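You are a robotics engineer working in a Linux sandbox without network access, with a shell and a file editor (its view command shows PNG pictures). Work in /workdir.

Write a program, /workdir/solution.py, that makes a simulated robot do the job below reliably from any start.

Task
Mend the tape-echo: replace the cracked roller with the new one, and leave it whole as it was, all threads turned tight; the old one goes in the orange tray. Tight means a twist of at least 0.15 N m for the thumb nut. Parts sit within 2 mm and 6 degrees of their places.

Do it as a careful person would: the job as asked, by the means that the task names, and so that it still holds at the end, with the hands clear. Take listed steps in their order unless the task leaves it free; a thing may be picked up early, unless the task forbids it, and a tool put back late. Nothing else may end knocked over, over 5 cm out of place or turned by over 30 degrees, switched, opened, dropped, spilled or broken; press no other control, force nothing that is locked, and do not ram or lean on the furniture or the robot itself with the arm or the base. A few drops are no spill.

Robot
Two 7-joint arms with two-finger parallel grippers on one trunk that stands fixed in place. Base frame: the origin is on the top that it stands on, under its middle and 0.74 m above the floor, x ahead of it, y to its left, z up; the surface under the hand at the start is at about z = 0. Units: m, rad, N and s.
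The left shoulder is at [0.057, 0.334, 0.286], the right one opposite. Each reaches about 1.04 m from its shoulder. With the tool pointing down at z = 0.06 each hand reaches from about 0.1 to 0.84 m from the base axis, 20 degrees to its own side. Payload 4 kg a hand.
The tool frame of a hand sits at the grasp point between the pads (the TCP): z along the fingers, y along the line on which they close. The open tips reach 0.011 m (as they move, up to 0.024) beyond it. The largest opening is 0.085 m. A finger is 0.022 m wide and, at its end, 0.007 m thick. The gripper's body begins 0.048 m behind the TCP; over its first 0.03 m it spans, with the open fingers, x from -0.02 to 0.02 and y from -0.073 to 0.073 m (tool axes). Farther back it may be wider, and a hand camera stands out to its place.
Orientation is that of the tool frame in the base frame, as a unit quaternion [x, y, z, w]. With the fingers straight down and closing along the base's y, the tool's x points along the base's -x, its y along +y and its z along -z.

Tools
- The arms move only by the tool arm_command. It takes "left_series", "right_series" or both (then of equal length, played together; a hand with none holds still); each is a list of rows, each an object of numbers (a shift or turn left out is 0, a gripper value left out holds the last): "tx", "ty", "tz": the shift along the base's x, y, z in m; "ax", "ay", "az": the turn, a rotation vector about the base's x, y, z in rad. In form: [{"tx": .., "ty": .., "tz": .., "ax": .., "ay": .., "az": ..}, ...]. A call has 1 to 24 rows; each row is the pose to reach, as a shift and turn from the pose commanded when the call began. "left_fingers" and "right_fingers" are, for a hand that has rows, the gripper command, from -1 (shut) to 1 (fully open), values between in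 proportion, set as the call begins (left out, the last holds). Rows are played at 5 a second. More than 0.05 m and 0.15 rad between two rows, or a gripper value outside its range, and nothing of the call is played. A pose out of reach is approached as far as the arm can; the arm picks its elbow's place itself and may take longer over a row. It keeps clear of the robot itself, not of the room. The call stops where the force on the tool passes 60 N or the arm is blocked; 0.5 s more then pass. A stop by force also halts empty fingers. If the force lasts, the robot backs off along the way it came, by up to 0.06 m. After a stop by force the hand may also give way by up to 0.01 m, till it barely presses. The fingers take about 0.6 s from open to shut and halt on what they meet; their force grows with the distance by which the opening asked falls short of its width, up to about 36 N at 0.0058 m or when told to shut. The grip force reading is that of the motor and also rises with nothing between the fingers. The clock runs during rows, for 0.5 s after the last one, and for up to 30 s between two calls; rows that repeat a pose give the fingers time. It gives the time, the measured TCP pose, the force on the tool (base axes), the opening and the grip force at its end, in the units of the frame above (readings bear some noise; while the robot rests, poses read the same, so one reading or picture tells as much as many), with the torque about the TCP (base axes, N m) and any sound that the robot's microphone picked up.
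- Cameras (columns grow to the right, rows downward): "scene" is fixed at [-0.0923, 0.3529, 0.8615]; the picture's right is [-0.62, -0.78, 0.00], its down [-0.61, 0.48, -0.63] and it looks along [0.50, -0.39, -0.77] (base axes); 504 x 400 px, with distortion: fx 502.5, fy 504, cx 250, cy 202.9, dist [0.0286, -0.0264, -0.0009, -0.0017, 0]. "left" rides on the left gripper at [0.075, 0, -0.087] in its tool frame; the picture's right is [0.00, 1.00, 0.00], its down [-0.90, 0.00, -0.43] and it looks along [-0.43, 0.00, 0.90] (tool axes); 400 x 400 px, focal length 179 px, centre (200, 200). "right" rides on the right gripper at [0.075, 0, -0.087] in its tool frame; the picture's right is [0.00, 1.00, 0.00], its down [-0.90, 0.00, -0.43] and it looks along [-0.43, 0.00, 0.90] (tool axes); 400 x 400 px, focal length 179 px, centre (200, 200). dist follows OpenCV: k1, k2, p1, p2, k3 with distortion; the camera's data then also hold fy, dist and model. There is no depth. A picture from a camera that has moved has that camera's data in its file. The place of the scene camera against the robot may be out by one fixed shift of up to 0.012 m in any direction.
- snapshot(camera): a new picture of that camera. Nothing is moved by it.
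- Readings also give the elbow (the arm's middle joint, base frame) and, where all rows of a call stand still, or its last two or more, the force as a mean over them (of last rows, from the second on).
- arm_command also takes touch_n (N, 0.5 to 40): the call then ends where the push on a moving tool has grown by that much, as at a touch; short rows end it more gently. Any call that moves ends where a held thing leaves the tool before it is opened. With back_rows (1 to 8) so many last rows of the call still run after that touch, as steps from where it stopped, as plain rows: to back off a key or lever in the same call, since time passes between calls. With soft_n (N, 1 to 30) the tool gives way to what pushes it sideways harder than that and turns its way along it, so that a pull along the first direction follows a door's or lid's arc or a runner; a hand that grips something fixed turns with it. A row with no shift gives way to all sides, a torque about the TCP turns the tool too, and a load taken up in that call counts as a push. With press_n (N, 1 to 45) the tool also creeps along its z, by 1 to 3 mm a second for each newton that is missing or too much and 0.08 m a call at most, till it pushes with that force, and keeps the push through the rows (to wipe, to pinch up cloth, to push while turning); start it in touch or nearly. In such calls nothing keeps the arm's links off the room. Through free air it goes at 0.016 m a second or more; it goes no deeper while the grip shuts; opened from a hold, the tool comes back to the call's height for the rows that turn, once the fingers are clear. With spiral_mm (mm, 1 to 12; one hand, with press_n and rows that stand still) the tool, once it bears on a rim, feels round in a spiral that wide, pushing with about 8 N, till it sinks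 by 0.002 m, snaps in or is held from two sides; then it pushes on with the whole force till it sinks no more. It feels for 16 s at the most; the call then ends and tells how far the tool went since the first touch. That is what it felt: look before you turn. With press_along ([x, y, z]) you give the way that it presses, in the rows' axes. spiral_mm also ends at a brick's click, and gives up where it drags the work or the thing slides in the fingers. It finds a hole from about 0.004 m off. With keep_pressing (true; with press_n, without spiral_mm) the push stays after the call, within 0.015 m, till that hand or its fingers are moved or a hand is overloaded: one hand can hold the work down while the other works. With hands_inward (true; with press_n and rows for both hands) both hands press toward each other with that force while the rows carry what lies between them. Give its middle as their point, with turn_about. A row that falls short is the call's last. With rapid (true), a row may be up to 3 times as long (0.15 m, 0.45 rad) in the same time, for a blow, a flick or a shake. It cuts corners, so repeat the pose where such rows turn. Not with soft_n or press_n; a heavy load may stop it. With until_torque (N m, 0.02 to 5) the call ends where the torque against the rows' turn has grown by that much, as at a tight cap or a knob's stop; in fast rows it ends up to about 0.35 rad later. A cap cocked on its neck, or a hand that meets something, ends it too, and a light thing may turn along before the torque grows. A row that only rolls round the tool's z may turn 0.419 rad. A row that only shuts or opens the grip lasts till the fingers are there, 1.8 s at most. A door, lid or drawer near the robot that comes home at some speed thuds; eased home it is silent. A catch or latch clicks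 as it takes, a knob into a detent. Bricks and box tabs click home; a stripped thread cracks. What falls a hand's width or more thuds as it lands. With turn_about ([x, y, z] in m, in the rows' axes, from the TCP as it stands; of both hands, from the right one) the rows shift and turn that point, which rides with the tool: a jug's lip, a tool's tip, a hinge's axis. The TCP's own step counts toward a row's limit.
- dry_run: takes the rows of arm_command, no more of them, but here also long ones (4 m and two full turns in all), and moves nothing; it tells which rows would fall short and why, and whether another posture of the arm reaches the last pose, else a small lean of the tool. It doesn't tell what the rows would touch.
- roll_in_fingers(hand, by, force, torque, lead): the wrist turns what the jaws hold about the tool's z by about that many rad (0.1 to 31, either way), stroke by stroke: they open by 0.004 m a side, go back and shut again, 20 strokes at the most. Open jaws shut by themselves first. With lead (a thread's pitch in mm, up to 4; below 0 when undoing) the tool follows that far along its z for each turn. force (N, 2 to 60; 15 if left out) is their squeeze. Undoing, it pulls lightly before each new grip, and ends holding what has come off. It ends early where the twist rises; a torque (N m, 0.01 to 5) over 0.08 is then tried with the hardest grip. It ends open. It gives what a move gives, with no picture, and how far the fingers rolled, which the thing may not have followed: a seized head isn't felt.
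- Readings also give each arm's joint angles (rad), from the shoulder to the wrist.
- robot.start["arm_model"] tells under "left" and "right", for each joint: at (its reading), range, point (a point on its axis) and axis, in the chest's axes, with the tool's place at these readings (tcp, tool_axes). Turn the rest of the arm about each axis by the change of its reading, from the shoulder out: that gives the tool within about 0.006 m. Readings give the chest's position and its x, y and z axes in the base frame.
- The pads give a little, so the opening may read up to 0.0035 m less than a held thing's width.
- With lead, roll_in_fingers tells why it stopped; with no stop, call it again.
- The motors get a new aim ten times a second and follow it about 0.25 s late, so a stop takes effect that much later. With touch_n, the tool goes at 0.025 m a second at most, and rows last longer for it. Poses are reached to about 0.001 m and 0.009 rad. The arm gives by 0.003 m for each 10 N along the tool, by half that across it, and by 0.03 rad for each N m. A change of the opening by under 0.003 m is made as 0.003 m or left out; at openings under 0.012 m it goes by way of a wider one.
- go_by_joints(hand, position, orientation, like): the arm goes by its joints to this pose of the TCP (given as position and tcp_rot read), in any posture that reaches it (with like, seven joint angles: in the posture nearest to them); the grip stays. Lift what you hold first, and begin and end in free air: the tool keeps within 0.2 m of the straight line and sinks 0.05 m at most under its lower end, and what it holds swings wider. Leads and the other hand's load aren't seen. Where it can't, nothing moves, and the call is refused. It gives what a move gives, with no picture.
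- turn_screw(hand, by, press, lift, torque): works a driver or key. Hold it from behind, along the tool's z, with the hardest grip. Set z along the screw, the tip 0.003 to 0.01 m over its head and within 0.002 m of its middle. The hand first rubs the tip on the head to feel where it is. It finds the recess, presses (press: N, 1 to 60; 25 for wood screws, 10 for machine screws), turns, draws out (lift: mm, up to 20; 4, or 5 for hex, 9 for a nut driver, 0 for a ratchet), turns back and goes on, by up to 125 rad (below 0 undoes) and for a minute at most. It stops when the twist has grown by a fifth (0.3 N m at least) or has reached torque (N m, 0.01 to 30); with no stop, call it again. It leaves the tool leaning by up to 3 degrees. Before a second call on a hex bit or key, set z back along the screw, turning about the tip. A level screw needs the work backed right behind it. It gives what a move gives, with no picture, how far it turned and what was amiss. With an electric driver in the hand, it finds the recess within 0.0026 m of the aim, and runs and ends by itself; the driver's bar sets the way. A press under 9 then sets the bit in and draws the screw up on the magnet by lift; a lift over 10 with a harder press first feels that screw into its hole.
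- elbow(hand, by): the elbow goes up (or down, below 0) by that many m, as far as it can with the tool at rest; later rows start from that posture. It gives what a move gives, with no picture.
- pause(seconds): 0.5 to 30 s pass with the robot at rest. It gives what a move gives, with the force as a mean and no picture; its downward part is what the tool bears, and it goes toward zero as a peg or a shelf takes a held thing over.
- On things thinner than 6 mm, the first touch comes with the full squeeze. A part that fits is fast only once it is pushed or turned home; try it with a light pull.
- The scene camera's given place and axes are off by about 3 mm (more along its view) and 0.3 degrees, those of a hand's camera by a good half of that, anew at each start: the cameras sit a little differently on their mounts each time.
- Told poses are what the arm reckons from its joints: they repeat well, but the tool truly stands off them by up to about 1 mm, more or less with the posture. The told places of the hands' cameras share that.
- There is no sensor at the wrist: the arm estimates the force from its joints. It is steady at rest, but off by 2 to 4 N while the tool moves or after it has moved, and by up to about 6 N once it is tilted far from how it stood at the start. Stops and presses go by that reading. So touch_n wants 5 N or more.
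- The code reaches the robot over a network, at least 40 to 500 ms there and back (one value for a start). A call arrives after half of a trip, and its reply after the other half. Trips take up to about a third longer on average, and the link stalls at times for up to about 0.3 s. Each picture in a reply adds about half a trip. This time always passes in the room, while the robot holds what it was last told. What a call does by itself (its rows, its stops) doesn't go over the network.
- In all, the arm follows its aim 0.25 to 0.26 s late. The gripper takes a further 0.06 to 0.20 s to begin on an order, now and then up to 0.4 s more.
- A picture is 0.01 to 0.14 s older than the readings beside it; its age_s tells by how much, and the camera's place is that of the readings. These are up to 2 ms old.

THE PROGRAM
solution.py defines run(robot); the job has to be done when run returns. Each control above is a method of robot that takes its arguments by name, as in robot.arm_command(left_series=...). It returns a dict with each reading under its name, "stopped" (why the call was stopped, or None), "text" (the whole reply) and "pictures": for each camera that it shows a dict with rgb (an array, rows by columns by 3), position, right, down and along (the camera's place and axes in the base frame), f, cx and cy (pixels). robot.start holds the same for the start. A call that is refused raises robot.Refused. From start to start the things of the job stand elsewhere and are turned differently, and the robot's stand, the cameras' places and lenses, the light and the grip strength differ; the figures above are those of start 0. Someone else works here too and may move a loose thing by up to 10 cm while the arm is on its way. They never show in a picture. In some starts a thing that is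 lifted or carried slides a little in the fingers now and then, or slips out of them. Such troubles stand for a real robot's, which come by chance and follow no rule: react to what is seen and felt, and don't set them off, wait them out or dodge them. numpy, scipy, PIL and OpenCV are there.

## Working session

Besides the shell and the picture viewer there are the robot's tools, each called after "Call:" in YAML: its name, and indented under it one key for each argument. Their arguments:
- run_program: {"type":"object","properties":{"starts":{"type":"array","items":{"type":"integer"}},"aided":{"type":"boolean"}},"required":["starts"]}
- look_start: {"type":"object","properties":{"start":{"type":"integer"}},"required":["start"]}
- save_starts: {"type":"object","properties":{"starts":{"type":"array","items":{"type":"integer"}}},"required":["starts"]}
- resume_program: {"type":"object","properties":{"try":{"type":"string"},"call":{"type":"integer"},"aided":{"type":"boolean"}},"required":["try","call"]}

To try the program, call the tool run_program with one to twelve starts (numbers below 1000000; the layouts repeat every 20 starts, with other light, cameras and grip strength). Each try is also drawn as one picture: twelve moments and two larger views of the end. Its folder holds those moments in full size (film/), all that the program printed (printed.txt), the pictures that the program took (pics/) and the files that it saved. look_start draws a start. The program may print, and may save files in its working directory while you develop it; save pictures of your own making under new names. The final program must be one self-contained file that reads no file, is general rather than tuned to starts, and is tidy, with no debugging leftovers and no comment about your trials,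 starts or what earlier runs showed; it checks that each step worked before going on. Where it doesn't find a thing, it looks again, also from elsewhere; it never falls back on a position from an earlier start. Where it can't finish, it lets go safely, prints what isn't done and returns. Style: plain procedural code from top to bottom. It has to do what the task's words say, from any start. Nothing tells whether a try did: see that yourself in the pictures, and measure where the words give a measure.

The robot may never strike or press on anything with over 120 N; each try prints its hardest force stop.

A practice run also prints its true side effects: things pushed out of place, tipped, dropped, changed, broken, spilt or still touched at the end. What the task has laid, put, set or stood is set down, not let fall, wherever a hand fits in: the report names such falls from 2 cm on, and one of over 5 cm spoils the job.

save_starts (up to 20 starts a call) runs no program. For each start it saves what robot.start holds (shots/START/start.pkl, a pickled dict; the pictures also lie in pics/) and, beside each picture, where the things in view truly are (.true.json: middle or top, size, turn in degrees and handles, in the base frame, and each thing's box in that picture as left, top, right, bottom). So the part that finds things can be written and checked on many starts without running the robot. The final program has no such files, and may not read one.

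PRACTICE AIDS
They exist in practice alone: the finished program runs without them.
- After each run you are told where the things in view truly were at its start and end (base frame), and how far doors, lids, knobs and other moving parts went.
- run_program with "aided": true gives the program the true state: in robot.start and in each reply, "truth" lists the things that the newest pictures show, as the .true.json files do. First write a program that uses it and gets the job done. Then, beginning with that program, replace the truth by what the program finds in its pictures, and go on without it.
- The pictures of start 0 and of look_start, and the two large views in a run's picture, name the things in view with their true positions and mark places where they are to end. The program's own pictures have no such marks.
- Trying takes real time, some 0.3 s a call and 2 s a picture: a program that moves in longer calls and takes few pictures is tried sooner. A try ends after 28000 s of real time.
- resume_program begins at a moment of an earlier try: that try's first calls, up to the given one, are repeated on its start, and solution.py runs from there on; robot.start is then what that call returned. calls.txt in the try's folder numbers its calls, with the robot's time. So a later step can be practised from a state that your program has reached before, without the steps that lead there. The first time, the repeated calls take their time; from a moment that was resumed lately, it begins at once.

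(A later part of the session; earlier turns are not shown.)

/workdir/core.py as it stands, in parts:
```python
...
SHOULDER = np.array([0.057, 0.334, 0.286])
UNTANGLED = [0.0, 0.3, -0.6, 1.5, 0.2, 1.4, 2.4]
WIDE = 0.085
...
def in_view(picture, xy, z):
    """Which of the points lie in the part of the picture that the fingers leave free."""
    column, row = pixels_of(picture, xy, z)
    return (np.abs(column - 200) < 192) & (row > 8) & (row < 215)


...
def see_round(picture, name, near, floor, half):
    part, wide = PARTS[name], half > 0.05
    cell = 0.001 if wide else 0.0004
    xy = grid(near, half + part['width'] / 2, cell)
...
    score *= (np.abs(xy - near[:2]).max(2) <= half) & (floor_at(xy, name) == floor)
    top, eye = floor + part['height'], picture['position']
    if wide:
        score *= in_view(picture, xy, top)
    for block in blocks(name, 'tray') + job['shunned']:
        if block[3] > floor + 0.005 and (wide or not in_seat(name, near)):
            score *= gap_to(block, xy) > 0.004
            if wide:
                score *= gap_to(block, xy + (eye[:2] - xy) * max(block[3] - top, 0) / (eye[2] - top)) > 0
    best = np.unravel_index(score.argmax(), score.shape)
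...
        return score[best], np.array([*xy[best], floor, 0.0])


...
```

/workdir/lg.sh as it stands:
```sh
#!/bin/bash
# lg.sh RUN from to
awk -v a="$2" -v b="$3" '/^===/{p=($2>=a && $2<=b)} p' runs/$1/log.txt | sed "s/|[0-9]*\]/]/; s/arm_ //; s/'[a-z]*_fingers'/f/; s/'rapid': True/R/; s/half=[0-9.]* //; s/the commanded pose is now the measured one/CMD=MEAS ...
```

```bash
cd /workdir; for k in 41 42 43 44 46 48; do echo "#### $k"; grep "SABOT\|Mishap\|MENDED\|GAVE" runs/028_start$k/log.txt | sed 's/, (\[-0.012, -0.08[0-9]*, 0.105\], 0, -90.0)//' | cut -c1-170; done; ./lg.sh 028_start48 10 10 200 | tail -42
```

```text
#### 41
SABOTAGED wedge left nut cover [([-0.052, 0.028, 0.069], 33, -89.0)]
MENDED left nut [([-0.066, 0.06, 0.066], 0, -85.0)]
SABOTAGED misplace left nut [([-0.065, -0.034, 0.066], 0, -85.0)]
PRINT Mishap in mend left nut: the fingers missed the left nut.
MENDED left nut [([-0.066, -0.059, 0.066], 0, -84.0)]
SABOTAGED wedge left nut deck [([-0.097, 0.018, 0.018], 25, -76.0)]
MENDED left nut [([-0.066, 0.076, 0.066], 0, -74.0)]
SABOTAGED left nut 1 [ 0.205  0.046  0.059 -0.492] [0.002 0.001] [([-0.067, 0.077, 0.071], 90, -119.0)]
PRINT Mishap in mend left nut: the left nut was not found.
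PRINT Mishap in mend left nut: the fingers met something over the left nut.
PRINT Mishap in mend left nut: the fingers missed the left nut.
PRINT Mishap in mend left nut: the fingers met something over the left nut.
MENDED left nut [([-0.066, 0.081, 0.066], 0, -45.0)]
#### 42
SABOTAGED wedge left nut cover [([-0.054, 0.042, 0.066], 0, -73.0)]
MENDED left nut [([-0.066, -0.06, 0.066], 0, -75.0)]
SABOTAGED misplace left nut [([-0.065, -0.035, 0.066], 0, -75.0)]
PRINT Mishap in mend left nut: the fingers missed the left nut.
MENDED left nut [([-0.066, -0.061, 0.066], 0, -75.0)]
SABOTAGED wedge left nut deck [([-0.097, -0.024, 0.018], 23, -76.0)]
MENDED left nut [([-0.066, -0.061, 0.066], 0, -74.0)]
SABOTAGED left nut 1 [0.168 0.06  0.009 0.032] [0.01  0.002] [([-0.104, -0.061, 0.021], 90, -89.0)]
PRINT Mishap in mend left nut: the left nut was not found.
MENDED left nut [([-0.069, -0.06, 0.066], 0, 170.0)]
#### 43
SABOTAGED wedge cap deck [([-0.095, 0.037, 0.014], 0, -66.0)]
MENDED cap [([-0.067, 0.014, 0.064], 0, -69.0)]
SABOTAGED wedge spacer deck [([-0.095, -0.021, 0.012], 0, -67.0)]
MENDED spacer [([-0.066, -0.027, 0.062], 0, -68.0)]
SABOTAGED new roller 1 [ 0.3   -0.035  0.059 -0.64 ] [ 0.003 -0.001] [([0.026, -0.107, 0.073], 90, -127.0)]
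PRINT Mishap in mend new roller: the new roller was not found.
MENDED new roller [([-0.119, 0.009, 0.015], 180, -21.0)]
SABOTAGED old roller 1 [ 0.154 -0.049  0.009 -0.341] [ 0.002 -0.001] [([-0.119, -0.121, 0.023], 90, -109.0)]
PRINT Mishap in mend old roller: the old roller was not found.
PRINT Mishap in mend old roller: the fingers met something over the old roller.
MENDED old roller [([-0.071, -0.25, 0.015], 0, -140.0)]
#### 44
SABOTAGED wedge left nut cover [([-0.053, -0.028, 0.066], 0, -54.0)]
MENDED left nut [([-0.067, -0.058, 0.066], 0, -54.0)]
SABOTAGED misplace left nut [([-0.065, -0.033, 0.066], 0, -52.0)]
PRINT Mishap in mend left nut: the fingers missed the left nut.
MENDED left nut [([-0.067, -0.059, 0.066], 0, -51.0)]
SABOTAGED wedge left nut deck [([-0.097, 0.035, 0.019], 38, -51.0)]
PRINT Mishap in mend left nut: the fingers missed the left nut.
MENDED left nut [([-0.066, 0.092, 0.066], 0, -29.0)]
SABOTAGED left nut 1 [ 0.252  0.052  0.059 -0.548] [-0.004  0.001] [([-0.07, -0.018, 0.071], 90, -121.0)]
PRINT Mishap in mend left nut: the left nut was not found.
PRINT Mishap in mend left nut: the left nut slipped out of the fingers.
MENDED left nut [([-0.067, -0.058, 0.066], 0, -135.0)]
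#### 46
SABOTAGED wedge left nut cover [([-0.053, -0.028, 0.066], 0, -55.0)]
MENDED left nut [([-0.067, -0.06, 0.066], 0, -54.0)]
SABOTAGED misplace left nut [([-0.065, -0.035, 0.066], 0, -53.0)]
PRINT Mishap in mend left nut: the fingers missed the left nut.
MENDED left nut [([-0.066, -0.06, 0.066], 0, -53.0)]
SABOTAGED wedge left nut deck [([-0.097, 0.014, 0.019], 31, -50.0)]
MENDED left nut [([-0.067, 0.075, 0.066], 0, -45.0)]
SABOTAGED left nut 1 [ 0.205 -0.024  0.009  0.276] [ 0.001 -0.023] [([-0.117, -0.093, 0.021], 90, -74.0)]
PRINT Mishap in mend left nut: the left nut was not found.
MENDED left nut [([-0.067, -0.059, 0.066], 0, -135.0)]
#### 48
SABOTAGED wedge left nut cover [([-0.052, -0.028, 0.068], 32, -77.0)]
MENDED left nut [([-0.066, 0.06, 0.066], 0, -74.0)]
SABOTAGED misplace left nut [([-0.065, -0.035, 0.066], 0, -74.0)]
PRINT Mishap in mend left nut: the fingers missed the left nut.
MENDED left nut [([-0.066, 0.091, 0.066], 0, -75.0)]
SABOTAGED wedge left nut deck [([-0.097, 0.016, 0.018], 28, -76.0)]
MENDED left nut [([-0.068, 0.09, 0.066], 0, -73.0)]
SABOTAGED left nut 1 [ 0.155 -0.078  0.009 -0.046] [-0.048 -0.055] [([-0.118, 0.002, 0.021], 90, -93.0)]
PRINT Mishap in mend left nut: the left nut was not found.
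PRINT Mishap in mend left nut: the arm did not get there (out of reach).
PRINT Mishap in mend left nut: the arm did not get there (out of reach).
PRINT Mishap in mend left nut: the arm did not get there (out of reach).
PRINT Mishap in mend left nut: the arm did not get there (out of reach).
PRINT Mishap in mend left nut: the arm did not get there (out of reach).
PRINT GAVE UP mend left nut
321 [467.6] l n1 [0.1475,-0.1329,0.1696] y=-0.3 l=0.4 F=[1.2,0.7,0.5] g=0.0851 ff=0.0 {f: 1.0} 
   SEE s065 left nut -> [0.0151,-0.0021,0.0,0.0] [0.28,0.24,None,None,None] err=[-141.9,75.9] true=([0.157,-0.078,0.021],90) 2.0s
323 [471.0] l n5 [0.0456,-0.0323,0.1549] y=-0.2 l=0.3 F=[0.5,-0.7,0.3] g=0.0363 ff=0.0 {f: -0.16} ["left hand out of reach,approached as far as the arm can: row 4 (row 4: the arm would meet the robot'
PRINT Mishap in mend left nut: the arm did not get there (out of reach).
324 [471.8] l n1 [0.0456,-0.0327,0.1548] y=-0.2 l=0.1 F=[0.9,-0.3,0.7] g=0.0363 ff=0.2  
=== 10 mend left nut (after call 324)
325 [473.0] l n3 [0.1081,-0.1327,0.1494] y=0.3 l=0.3 F=[0.5,0.8,1.3] g=0.036 ff=0.2 {f: -0.16} 
326 [477.2] l n10 [0.1073,-0.1327,0.0589] y=0.1 l=0.5 F=[0.1,1.1,2.3] g=0.0363 ff=0.0 {'touch_n': 15,f: -0.16} 
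   SEE s066 left nut -> None [None] err=None true=([0.157,-0.078,0.021],90) 0.1s
328 [478.8] l n3 [0.1073,-0.1334,0.1705] y=0.1 l=0.3 F=[1.6,1.4,0.9] g=0.0363 ff=0.1  
329 [480.1] l n1 [0.1479,-0.1329,0.1701] y=0.1 l=0.2 F=[-0.6,1.6,0.6] g=0.0848 ff=0.1 {f: 1.0} 
   SEE s067 left nut -> [0.0148,-0.0022,0.0,0.0] [0.3,0.22,None,None,None] err=[-142.2,75.8] true=([0.157,-0.078,0.021],90) 2.3s
331 [483.9] l n5 [0.0443,-0.0314,0.155] y=0.1 l=0.2 F=[0.6,-0.4,2.2] g=0.036 ff=0.1 {f: -0.16} ["left hand out of reach,approached as far as the arm can: row 4 (row 4: the arm would meet the robot's b
PRINT Mishap in mend left nut: the arm did not get there (out of reach).
332 [484.7] l n1 [0.0445,-0.0316,0.1548] y=0.1 l=0.2 F=[0.7,-0.2,2.2] g=0.036 ff=0.1  
=== 10 mend left nut (after call 332)
333 [485.9] l n3 [0.1081,-0.1333,0.1494] y=0.1 l=0.4 F=[-0.4,0.3,1.8] g=0.036 ff=0.0 {f: -0.16} 
334 [490.1] l n10 [0.1078,-0.1324,0.058] y=-0.5 l=0.3 F=[-0.3,0.0,1.5] g=0.036 ff=0.0 {'touch_n': 15,f: -0.16} 
   SEE s068 left nut -> None [None] err=None true=([0.157,-0.078,0.021],90) 0.1s
336 [491.6] l n3 [0.1072,-0.1325,0.1711] y=-0.5 l=0.4 F=[0.8,0.4,-0.5] g=0.036 ff=0.1  
337 [492.9] l n1 [0.1478,-0.1325,0.1699] y=-0.1 l=0.3 F=[-1.1,0.2,1.8] g=0.0851 ff=0.0 {f: 1.0} 
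   SEE s069 left nut -> [0.0148,-0.0024,0.0,0.0] [0.29,0.25,None,None,None] err=[-142.2,75.6] true=([0.157,-0.078,0.021],90) 2.3s
339 [496.9] l n5 [0.0462,-0.0323,0.1545] y=0.1 l=0.1 F=[0.6,0.8,1.5] g=0.0356 ff=0.2 {f: -0.16} ["left hand out of reach,approached as far as the arm can: row 4 (row 4: the arm would meet the robot's 
PRINT Mishap in mend left nut: the arm did not get there (out of reach).
340 [497.7] l n1 [0.0465,-0.0325,0.1543] y=0.1 l=0.2 F=[0.7,0.7,1.5] g=0.0356 ff=0.1  
=== 10 mend left nut (after call 340)
341 [498.9] l n3 [0.1083,-0.1329,0.1491] y=0.0 l=0.1 F=[-0.5,2.0,2.3] g=0.0356 ff=0.2 {f: -0.16} 
342 [503.1] l n10 [0.1067,-0.1331,0.0582] y=-0.1 l=0.3 F=[1.1,-1.4,1.0] g=0.0356 ff=0.0 {'touch_n': 15,f: -0.16} 
   SEE s070 left nut -> None [None] err=None true=([0.157,-0.078,0.021],90) 0.1s
344 [504.7] l n3 [0.1067,-0.1323,0.1709] y=-0.1 l=0.2 F=[1.5,-1.1,1.7] g=0.0356 ff=0.1  
345 [505.9] l n1 [0.1472,-0.1329,0.1699] y=-0.2 l=0.5 F=[0.3,1.0,0.6] g=0.0851 ff=0.0 {f: 1.0} 
   SEE s071 left nut -> [0.0152,-0.0029,0.0,0.0] [0.28,0.23,None,None,None] err=[-141.8,75.1] true=([0.157,-0.078,0.021],90) 2.3s
347 [510.1] l n5 [0.045,-0.0324,0.1546] y=-0.1 l=0.3 F=[1.5,0.5,0.8] g=0.0356 ff=0.0 {f: -0.16} ["left hand out of reach,approached as far as the arm can: row 4 (row 4: the arm would meet the robot's 
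PRINT Mishap in mend left nut: the arm did not get there (out of reach).
PRINT GAVE UP mend left nut
348 [510.9] l n1 [0.045,-0.0324,0.1545] y=-0.1 l=0.3 F=[1.5,0.6,0.8] g=0.0356 ff=0.0  
PRINT The echo is mended.
349 [512.1] l n2 [0.045,-0.0324,0.1544] y=-0.1 l=0.3 F=[1.6,0.5,0.8] g=0.0475 ff=0.1 {f: 0.12} 
350 [513.4] l n3 [0.0447,-0.0317,0.2501] y=-0.2 l=0.3 F=[0.8,0.5,1.1] g=0.0475 ff=0.0  
351 [516.1] l n10 [0.3605,0.2507,0.3396] y=0.1 l=0.3 F=[0.4,1.4,1.9] g=0.0475 ff=0.1  
352 [518.9] l n7 [0.3806,0.5196,0.3602] y=62.9 l=0.2 F=[-0.3,-0.5,1.2] g=0.0475 ff=0.0 {R} 
PRINT calls 352 clock 518.9
```

```bash
cd /workdir; python3 - <<'E'
s=open('core.py').read()
def rep(a,b):
    global s
    assert s.count(a)==1,(s.count(a),a)
    s=s.replace(a,b)
rep("UNTANGLED = [","TRUNK = 0.1  # no hand gets nearer to the base's axis\nUNTANGLED = [")
rep("        score *= in_view(picture, xy, top)\n","        score *= in_view(picture, xy, top) & (np.linalg.norm(xy, axis=2) > TRUNK)\n")
open('core.py','w').write(s)
E
diff core_v6.py core.py; python3 -m pyflakes core.py; awk 'length>120' core.py | wc -l
```

```text
14a15
> TRUNK = 0.1  # no hand gets nearer to the base's axis
23a25
> FREE_CORNER = (0.04, 0.113)
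39,41c41,43
< # To turn a nut over: the height of its rim's middle before and after each quarter turn, and where
< # that lies on the pads (sideways, and up from their tips) so that their corners just clear the floor.
< QUARTER_TURNS = [(0.0045, 0.0118, (-0.003, 0.0007)), (0.0118, 0.0095, (0.003, 0.005))]
---
> # To turn a part onto its rim, and from there flat: the grip's height before and after the quarter turn,
> # and where it lies on the pads (sideways, and up from their tips) so that their corners just clear the floor.
> QUARTER_TURNS = [(0.0045, 0.0118, (-0.003, 0.0007)), (0.0113, 0.0095, (0.003, 0.005))]
180a183,191
> def with_room(name, place):
>     """Where the hand goes for a part: one that has gone astray is taken off its middle if a wall is close."""
>     if name == 'cover' or name not in job['doubtful'] or in_seat(name, place):
>         return place
>     along = np.append(turned(place[3])[:, 0], [0, 0])
>     choices = [place + shift * along for shift in (0, 0.003, -0.003, 0.006, -0.006)]
>     return min(choices, key=lambda choice: crowding(name, choice, blocks(name), 0.002))
> 
> 
352c363,364
< def coloured_like(part, shades, cell):
---
> def coloured_like(part, shades, cell, on_rim):
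>     """Where the colours fit. A part on its rim is sure to cover only its middle, and shows no hub."""
354,355c366,369
<     light, red, yellow = ring_colour(shades, 0.65 * radius, 0.88 * radius, cell)
<     _, _, hub_yellow = ring_colour(shades, 0.28 * radius, 0.45 * radius, cell)
---
>     body = ring_colour(shades, 0.65 * radius, 0.88 * radius, cell)
>     hub = ring_colour(shades, 0.28 * radius, 0.45 * radius, cell)
>     light, red, yellow = hub if on_rim else body
>     brass = hub[2] - yellow
358c372
<         'nut': grey & (light > 3.9) & (hub_yellow < yellow + 0.15),
---
>         'nut': grey & (light > 3.9) & (brass < 0.15),
361,362c375,376
<         'new roller': grey & (hub_yellow > yellow + 0.15),
<         'old roller': (red > 0.19) & (hub_yellow > yellow + 0.1),
---
>         'new roller': grey & (light < 4.3 if on_rim else brass > 0.15),
>         'old roller': (red > 0.19) & (red > yellow - 0.1 if on_rim else brass > 0.1),
366c380
< def round_scores(picture, part, xy, floor, cell):
---
> def round_scores(picture, name, xy, floor, cell):
367a382
>     part = PARTS[name]
379c394,397
<     return score * coloured_like(part, shades, cell)
---
>     score *= coloured_like(part, shades, cell, on_rim=False)
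>     if name in job['elusive']:
>         score = np.maximum(score, 0.85 * outline * coloured_like(part, shades, cell, on_rim=True))
>     return score
386c404
<     score = round_scores(picture, part, xy, floor, cell)
---
>     score = round_scores(picture, name, xy, floor, cell)
390c408
<         score *= in_view(picture, xy, top)
---
>         score *= in_view(picture, xy, top) & (np.linalg.norm(xy, axis=2) > TRUNK)
397c415
<     if score[best] > 0.25:
---
>     if score[best] > (0.21 if name in job['elusive'] else 0.3 if wide else 0.25):
400a419,425
> def shows_hole(picture, place):
>     """Is the cap at this place dark in its middle?"""
>     shades = np.log(from_above(picture, grid(place, 0.008, 0.0004), place[2] + PARTS['cap']['height']) + 8)
>     middle, rim = (ring_colour(shades, *radii, 0.0004)[0][20, 20] for radii in [(0, 0.002), (0.005, 0.0068)])
>     return middle < rim - 0.4
> 
> 
448a474,477
> def by_its_faces(name):
>     return name != 'cover' and abs(reading('finger_gap') - PARTS[name]['height']) < 0.002
> 
> 
450c479,482
<     return PARTS[name]['width'] - slack < reading('finger_gap') < 1.15 * PARTS[name]['width']
---
>     """A part that has gone astray may stand on its rim, and then be held askew or by its faces."""
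>     width = PARTS[name]['width']
>     across = width - slack < reading('finger_gap') < max(1.15 * width, width + 0.004)
>     return across or (name in job['doubtful'] and by_its_faces(name))
510a543
>     """Go over everything to a point. Returns whether the hand came down there without meeting anything."""
517,522c550,552
<             return
<     if job['held'] or z > aim()[2] - 0.005:
<         move([*xy[:2], z, yaw], opening)
<     elif move([*xy[:2], z, yaw], opening, step=0.01, touch_n=15):
<         job['failed grips'].append(np.array([*xy[:2], z, yaw]))
<         raise Mishap('the hand met something on its way down')
---
>             return True
>     care = {} if job['held'] or z > aim()[2] - 0.005 else dict(step=0.01, touch_n=15)
>     return not move([*xy[:2], z, yaw], opening, **care)
546c576,578
<         travel(place, place[2] + hover, place[3], opening)
---
>         if not travel(with_room(name, place), place[2] + hover, place[3], opening):
>             job['failed grips'].append(place)
>             return None
551c583
<         if looks and np.linalg.norm(seen[:3] - place[:3]) < (0.004 if name == 'tray' else 0.002):
---
>         if np.linalg.norm(seen[:3] - place[:3]) < looks * (0.004 if name == 'tray' else 0.002):
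579c611,614
<     for source in lookouts(on_echo((0.1, 0))) if last is None else [last] + lookouts(last):
---
>     sources = lookouts(on_echo((0.1, 0)) if last is None else last)
>     if last is not None and all(gap_to(block, last[:2]) > 0 for block in job['shunned']):
>         sources.insert(0, last)
>     for source in sources:
594a630
>     job['elusive'].add(name)  # it may stand on its rim: a poorer match will do from now on
605c641,643
<     if not (down and holds(name, slack=0.0016)):
---
>         if reading('finger_gap') < 0.002:  # what was seen there is no thing
>             job['shunned'].append((place[:2], (0.005, 0.005), 0, place[2] + PARTS[name]['height']))
>     if not (down and holds(name, slack=0.0016) and (not by_its_faces(name) or comes_off())):
636c674
<     """A light pull on the gripped nut: does it follow?"""
---
>     """A light pull on what is gripped: does it follow?"""
663c701
<         grip(name, place)
---
>         grip(name, with_room(name, place))
699a738,747
> def rise_of(name, floor):
>     """Touch a part's top with the shut fingers: how much higher is it than if the part lay flat on this floor?"""
>     top = floor + PARTS[name]['height'] + TIPS
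>     move(at_height(top + 0.02))
>     fingers(0)
>     rise = feel(at_height(top - 0.008), 7, due_below=top + 0.0025) - top
>     move(at_height(top + 0.02))
>     return rise
> 
> 
701c749
<     """Pinch the very top of a nut: is that its narrow hub?"""
---
>     """A cap then shows its hole; a nut has its narrow hub on top, which a pinch tells."""
702a751,752
>     if name == 'cap':
>         return shows_hole(look(), place)
709a760,778
> def line_up(name, spot):
>     """Stand the held part on the spot, pinch it from all round till its faces are found, and set its axis straight."""
>     side = SIDE[job['hand']]
>     across = spot + [0, 0, 0, side * np.pi / 2]
>     lay(across)
>     for turn in np.radians(np.arange(0, 180, 36)):
>         fingers(opening_for(name) + 0.008)
>         if turn:
>             move([*aim()[:3], across[3] - side * turn])
>         else:
>             feel(at_height(spot[2] + PARTS[name]['grip']), 10)
>         fingers(0)
>         if by_its_faces(name):
>             job['held'] = name
>             lay(across)
>             return move([*aim()[:3], spot[3]])
>     raise Mishap(f'the faces of the {name} were not found')
> 
> 
717,718c786,805
< def turn_over(name):
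<     """On top of the cover, stand the held, upturned nut on its rim and then on its hub."""
---
> def quarter_turn(name, spot, before, after, on_pad):
>     """Take a part with the hand leaning back, and set it down with the hand leaning over."""
>     move(leaning(spot, before + 0.025, LEAN_BACK, on_pad), opening_for(name) + 0.012)
>     feel(leaning(spot, before, LEAN_BACK, on_pad), 7)
>     fingers(0)
>     if not holds(name):
>         raise Mishap(f'the fingers missed the {name}')
>     job['held'] = name
>     move(leaning(spot, 0.03, LEAN_BACK, on_pad), step=0.01)
>     move(leaning(spot, 0.03, LEAN_OVER, on_pad))
>     feel(leaning(spot, after - 0.002, LEAN_OVER, on_pad), 7)
>     job['held'] = None
>     fingers(opening_for(name))
>     move(leaning(spot, 0.045, LEAN_OVER, on_pad))
>     move(leaning(spot, 0.045, LEAN_BACK, on_pad))
>     move([*spot[:2], spot[2] + 0.06, spot[3]])
> 
> 
> def turning_spot(name):
>     """Where the hand has room to lean: on the cover for a nut, else on a corner of the open deck."""
720,727c807,815
<     spot = np.array([*on_echo((COVER_AT[0], -side * 0.03)), NUT_SEAT, side * np.pi / 3])
<     lay(spot)
<     for before, after, on_pad in QUARTER_TURNS:
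<         move(leaning(spot, before + 0.02, LEAN_BACK, on_pad), opening_for(name))
<         feel(leaning(spot, before, LEAN_BACK, on_pad), 7)
<         fingers(0)
<         if not holds(name):
<             raise Mishap(f'the fingers missed the {name}')
---
>     x, y, floor = (COVER_AT[0], -0.03, NUT_SEAT) if name in STUDS else (*FREE_CORNER, DECK)
>     return np.array([*on_echo((x, side * y)), floor, side * np.pi / 3])
> 
> 
> def turn_upright(name):
>     """Turn a part that was just laid down, should it stand on its rim or lie upturned."""
>     place, spot = job['places'][name], turning_spot(name)
>     if rise_of(name, place[2]) > 0.003:
>         grip(name, place)
729,736c817,823
<         move(leaning(spot, 0.03, LEAN_BACK, on_pad), step=0.01)
<         move(leaning(spot, 0.03, LEAN_OVER, on_pad))
<         feel(leaning(spot, after - 0.002, LEAN_OVER, on_pad), 7)
<         job['held'] = None
<         fingers(opening_for(name))
<         move(leaning(spot, 0.045, LEAN_OVER, on_pad))
<         move(leaning(spot, 0.045, LEAN_BACK, on_pad))
<     move(at_height(NUT_SEAT + 0.06))
---
>         line_up(name, spot)
>         quarter_turn(name, spot, *QUARTER_TURNS[1])
>     if name in ('cap', *STUDS) and upturned(name):
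>         fetch(name)
>         lay(spot)
>         for turn in QUARTER_TURNS:
>             quarter_turn(name, spot, *turn)
740c827
<     """After a mishap: lay the part level on a free spot, and turn a nut that has come to lie upturned."""
---
>     """After a mishap: lay the part on a free spot, level and the right way up."""
748a836,837
>         if name != 'cover':
>             turn_upright(name)
750,752c839
<     if name in STUDS and not lies_well and upturned(name):
<         fetch(name)
<         turn_over(name)
---
>     job['elusive'].discard(name)
891,896c978
<     """Touch the top of a seated part with the shut fingers: its height tells that it is right down."""
<     top = job['seats'][name][2] + PARTS[name]['height'] + TIPS
<     move(at_height(top + 0.02))
<     fingers(0)
<     rise = feel(at_height(top - 0.008), 7, due_below=top + 0.0025) - top
<     move(at_height(top + 0.02))
---
>     rise = rise_of(name, job['seats'][name][2])
1008c1090
<     for attempt in range(9):
---
>     for attempt in range(12):
1021c1103
<                 'seats': {}, 'shunned': [], 'failed grips': [], 'doubtful': set(),
---
>                 'seats': {}, 'shunned': [], 'failed grips': [], 'doubtful': set(), 'elusive': set(),
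2
python3.13: No module named pyflakes
```

```bash
cd /workdir; ./lg.sh 028_start41 10 10 170 | awk '/SEE|PRINT|ff=[34]|stopped|===/' | cut -c1-170 | sed -n 14,60p; ./lg.sh 028_start44 10 10 170 | grep -B12 -A14 "slipped" | cut -c1-170
```

```text
   SEE s063 left nut -> [0.2122,0.0422,0.059,0.0] [0.31,None] err=[4.2,-3.8] true=([0.208,0.046,0.071],90) 0.1s
   SEE s064 left nut -> [0.2154,0.0314,0.059,0.0] [0.31] err=[7.4,-14.6] true=([0.208,0.046,0.071],90) 0.1s
   SEE s065 left nut -> [0.2026,0.0178,0.059,0.0] [0.37,None] err=[-5.4,-28.2] true=([0.208,0.046,0.071],90) 0.1s
   SEE s066 left nut -> [0.215,0.0022,0.059,0.0] [None,0.32] err=[7.0,-43.8] true=([0.208,0.046,0.071],90) 0.1s
   SEE s067 left nut -> [0.24,-0.0998,0.098,0.0] [None,None,0.22,0.23,None] err=[-23.0,12.2] true=([0.263,-0.112,0.105],0) 2.3s
   SEE s068 left nut -> [0.2396,-0.1086,0.098,0.0] [None,0.22] err=[-23.4,3.4] true=([0.263,-0.112,0.105],0) 0.1s
   SEE s069 left nut -> [0.2384,-0.1102,0.098,0.0] [None,0.24] err=[-24.6,1.8] true=([0.263,-0.112,0.105],0) 0.1s
   SEE s070 left nut -> [0.2384,-0.1102,0.098,0.0] [None,0.28] err=[-24.6,1.8] true=([0.263,-0.112,0.105],0) 0.1s
   SEE s071 left nut -> None [None,None] err=None true=([0.263,-0.112,0.105],0) 0.1s
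   SEE s072 left nut -> [0.2056,0.0466,0.059,0.0] [None,None,None,0.26,0.25,None] err=[-2.4,0.6] true=([0.208,0.046,0.071],90) 3.1s
   SEE s073 left nut -> [0.2144,0.0318,0.059,0.0] [None,0.32] err=[6.4,-14.2] true=([0.208,0.046,0.071],90) 0.1s
   SEE s074 left nut -> [0.2028,0.0194,0.059,0.0] [0.33] err=[-5.2,-26.6] true=([0.208,0.046,0.071],90) 0.1s
   SEE s075 left nut -> [0.2024,0.0182,0.059,0.0] [None,0.32] err=[-5.6,-27.8] true=([0.208,0.046,0.071],90) 0.1s
344 [446.4] r n6 [0.2034,0.0192,0.1041] y=-15.2 l=0.5 F=[2.4,0.5,0.1] g=0.0316 ff=0.1 {'touch_n': 10} ["stopped in row 3 (right hand): the force on the tool changed by as
PRINT Mishap in mend left nut: the fingers met something over the left nut.
=== 10 mend left nut (after call 345)
   SEE s076 left nut -> [0.2042,0.0092,0.059,0.0] [None,0.31] err=[-4.8,-38.8] true=([0.209,0.048,0.071],90) 0.1s
   SEE s077 left nut -> [0.205,0.0092,0.059,0.0] [None,0.26] err=[-4.0,-38.8] true=([0.209,0.048,0.071],90) 0.1s
   SEE s078 left nut -> [0.2046,0.0092,0.059,0.0] [None,0.26] err=[-4.4,-38.8] true=([0.209,0.048,0.071],90) 0.1s
   SEE s079 left nut -> [0.2046,0.0092,0.059,0.0] [None,0.26] err=[-4.4,-38.8] true=([0.209,0.048,0.071],90) 0.2s
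PRINT Mishap in mend left nut: the fingers missed the left nut.
=== 10 mend left nut (after call 359)
   SEE s080 left nut -> [0.2058,0.022,0.059,0.0] [None,0.28] err=[-3.2,-26.0] true=([0.209,0.048,0.071],90) 0.2s
   SEE s081 left nut -> [0.217,0.0244,0.059,0.0] [None,0.3] err=[8.0,-23.6] true=([0.209,0.048,0.071],90) 0.2s
   SEE s082 left nut -> [0.2182,0.0348,0.059,0.0] [0.24,None] err=[9.2,-13.2] true=([0.209,0.048,0.071],90) 0.1s
   SEE s083 left nut -> [0.209,0.048,0.059,0.0] [0.29,None] err=[0.0,-0.0] true=([0.209,0.048,0.071],90) 0.1s
   SEE s084 left nut -> [0.2102,0.0476,0.059,0.0] [None,0.28] err=[1.2,-0.4] true=([0.209,0.048,0.071],90) 0.2s
   SEE s085 left nut -> [0.2148,0.0322,0.059,0.0] [None,0.34] err=[5.8,-15.8] true=([0.209,0.048,0.071],90) 0.2s
   SEE s086 left nut -> [0.2032,0.0198,0.059,0.0] [0.35,None] err=[-5.8,-28.2] true=([0.209,0.048,0.071],90) 0.1s
   SEE s087 left nut -> [0.2024,0.0182,0.059,0.0] [None,0.32] err=[-6.6,-29.8] true=([0.209,0.048,0.071],90) 0.1s
388 [487.9] r n5 [0.2038,0.0194,0.1036] y=-15.1 l=0.7 F=[2.6,-0.6,-0.2] g=0.0321 ff=0.1 {'touch_n': 10} ["stopped in row 3 (right hand): the force on the tool changed by 
PRINT Mishap in mend left nut: the fingers met something over the left nut.
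=== 10 mend left nut (after call 389)
   SEE s088 left nut -> [0.2036,0.0146,0.059,0.0] [None,0.3] err=[4.6,-14.4] true=([0.199,0.029,0.071],90) 0.2s
   SEE s089 left nut -> [0.2012,0.0246,0.059,0.0] [None,0.26] err=[2.2,-4.4] true=([0.199,0.029,0.071],90) 0.2s
   SEE s090 left nut -> [0.2024,0.0246,0.059,0.0] [None,0.28] err=[3.4,-4.4] true=([0.199,0.029,0.071],90) 0.1s
   SEE s091 left nut -> [0.2062,0.0302,0.059,0.0] [None,0.28] err=[7.2,1.2] true=([0.199,0.029,0.071],90) 0.2s
   SEE s092 left nut -> [0.2066,0.0302,0.059,0.0] [None,0.28] err=[7.6,1.2] true=([0.199,0.029,0.071],90) 0.1s
405 [503.8] r n2 [0.2033,0.0251,0.0851] y=-120.2 l=0.1 F=[3.0,2.0,-0.2] g=0.014 ff=36.8 {f: -1.0} 
406 [504.9] r n3 [0.2032,0.0245,0.0895] y=-120.2 l=0.3 F=[1.8,0.5,-1.3] g=0.014 ff=37.0 {'touch_n': 8} 
407 [506.1] r n3 [0.2031,0.0243,0.1183] y=-120.1 l=0.2 F=[2.9,-0.2,-0.4] g=0.014 ff=36.2  
408 [506.9] r n1 [0.2035,0.0255,0.1362] y=-120.3 l=0.2 F=[2.4,-0.9,-0.8] g=0.014 ff=36.9  
409 [508.1] r n3 [0.2075,0.0442,0.1358] y=-180.0 l=0.2 F=[1.2,1.0,-1.0] g=0.014 ff=36.8 {R} 
410 [509.0] r n1 [0.2075,0.0436,0.103] y=-179.9 l=0.4 F=[2.5,-0.1,0.0] g=0.014 ff=36.7  
411 [511.0] r n7 [0.2079,0.0434,0.0854] y=-180.0 l=0.0 F=[1.7,-0.3,1.4] g=0.014 ff=37.0 {'touch_n': 7} ["stopped in row 7 (right hand): the force on the tool changed by a
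416 [516.6] r n7 [0.2074,0.0432,0.1057] y=-180.0 l=0.0 F=[1.5,0.4,1.4] g=0.0 ff=30.0 {'touch_n': 7} ["stopped in row 5 (right hand): the force on the tool changed by as m
417 [517.6] r n5 [0.2076,0.0437,0.1057] y=-179.9 l=0.0 F=[1.7,1.2,1.4] g=0.0 ff=29.7 {'touch_n': 7} ["stopped in row 2 (right hand): the force on the tool changed by as m
365 [529.9] l n1 [0.2656,0.0521,0.1177] y=-0.7 l=0.2 F=[0.5,0.1,-1.6] g=0.0356 ff=0.1 {f: -0.16} 
   SEE s079 left nut -> [0.2655,0.052,0.059,0.0] [0.31,None] err=[10.5,1.0] true=([0.255,0.051,0.071],90) 0.1s
367 [531.2] l n1 [0.2661,0.0519,0.1188] y=-0.7 l=0.3 F=[0.0,0.4,-1.5] g=0.0356 ff=0.0 {f: -0.16} 
   SEE s080 left nut -> [0.2657,0.052,0.059,0.0] [0.31,None] err=[10.7,1.0] true=([0.255,0.051,0.071],90) 0.1s
369 [532.5] l n1 [0.2662,0.0519,0.1188] y=-0.6 l=0.5 F=[0.4,0.9,-2.1] g=0.0356 ff=0.1 {f: -0.16} 
   SEE s081 left nut -> [0.2653,0.0512,0.059,0.0] [0.33,None] err=[10.3,0.2] true=([0.255,0.051,0.071],90) 0.1s
371 [534.4] l n1 [0.2655,0.0511,0.1051] y=-0.7 l=0.4 F=[0.4,-0.1,0.3] g=0.0316 ff=0.0 {f: -0.26} 
372 [536.3] l n6 [0.2657,0.0516,0.0846] y=-0.7 l=0.2 F=[0.4,-0.4,-0.2] g=0.0316 ff=0.0 {'touch_n': 10} 
373 [537.8] l n2 [0.2658,0.0515,0.0847] y=-0.2 l=0.2 F=[0.4,0.0,-0.1] g=0.0248 ff=35.5 {f: -1.0} 
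374 [539.1] l n3 [0.2654,0.0518,0.1132] y=-0.2 l=0.2 F=[-0.1,0.1,-2.5] g=0.0248 ff=35.3  
375 [540.0] l n1 [0.2654,0.0513,0.1364] y=-0.2 l=0.3 F=[0.9,0.2,-0.9] g=0.0152 ff=2.7  
376 [540.7] l n1 [0.2645,0.0488,0.136] y=-0.2 l=0.5 F=[0.8,0.5,-0.4] g=0.0 ff=28.7  ['stopped in row 1 (left hand): the held thing left the tool; CMD=MEAS']
PRINT Mishap in mend left nut: the left nut slipped out of the fingers.
377 [542.0] l n2 [0.2646,0.0488,0.1359] y=-0.2 l=0.5 F=[1.0,0.8,-0.4] g=0.012 ff=0.0 {f: -0.72} 
378 [542.9] l n1 [0.2647,0.0486,0.1507] y=-0.2 l=0.2 F=[-0.4,-0.6,-1.5] g=0.012 ff=0.1  
=== 10 mend left nut (after call 378)
379 [544.9] l n4 [0.2649,0.0487,0.118] y=-0.7 l=0.5 F=[0.1,-0.5,-0.9] g=0.036 ff=0.0 {'touch_n': 15,f: -0.16} 
   SEE s082 left nut -> None [None] err=None true=([0.226,0.067,0.021],90) 0.1s
381 [546.4] l n2 [0.2646,0.0491,0.1699] y=-0.6 l=0.3 F=[0.1,-1.2,-2.6] g=0.036 ff=0.1  
382 [547.8] l n1 [0.3039,0.0489,0.17] y=0.1 l=0.1 F=[0.0,-2.1,-1.3] g=0.0853 ff=0.0 {f: 1.0} 
   SEE s083 left nut -> [0.2296,0.0673,0.009,0.0] [None,0.27,None,0.22,0.21,None] err=[3.6,0.3] true=([0.226,0.067,0.021],90) 3.1s
384 [552.6] l n2 [0.2238,0.0677,0.1502] y=-0.3 l=0.3 F=[-0.3,-1.3,-1.1] g=0.0356 ff=0.0 {f: -0.16} 
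385 [556.6] l n9 [0.223,0.0677,0.0681] y=-0.7 l=0.3 F=[0.5,-0.2,-1.1] g=0.0356 ff=0.0 {'touch_n': 15,f: -0.16} 
   SEE s084 left nut -> [0.2244,0.0685,0.009,0.0] [0.34,0.23] err=[-1.6,1.5] true=([0.226,0.067,0.021],90) 0.2s
387 [557.9] l n1 [0.2186,0.0685,0.0682] y=-0.7 l=0.5 F=[-0.1,-0.3,-0.8] g=0.0356 ff=0.1 {f: -0.16} 
   SEE s085 left nut -> [0.2252,0.0685,0.009,0.0] [0.31,0.21] err=[-0.8,1.5] true=([0.226,0.067,0.021],90) 0.2s
389 [559.5] l n1 [0.2189,0.0681,0.068] y=-0.2 l=0.4 F=[-0.9,-0.8,-0.6] g=0.0356 ff=0.2 {f: -0.16} 
```

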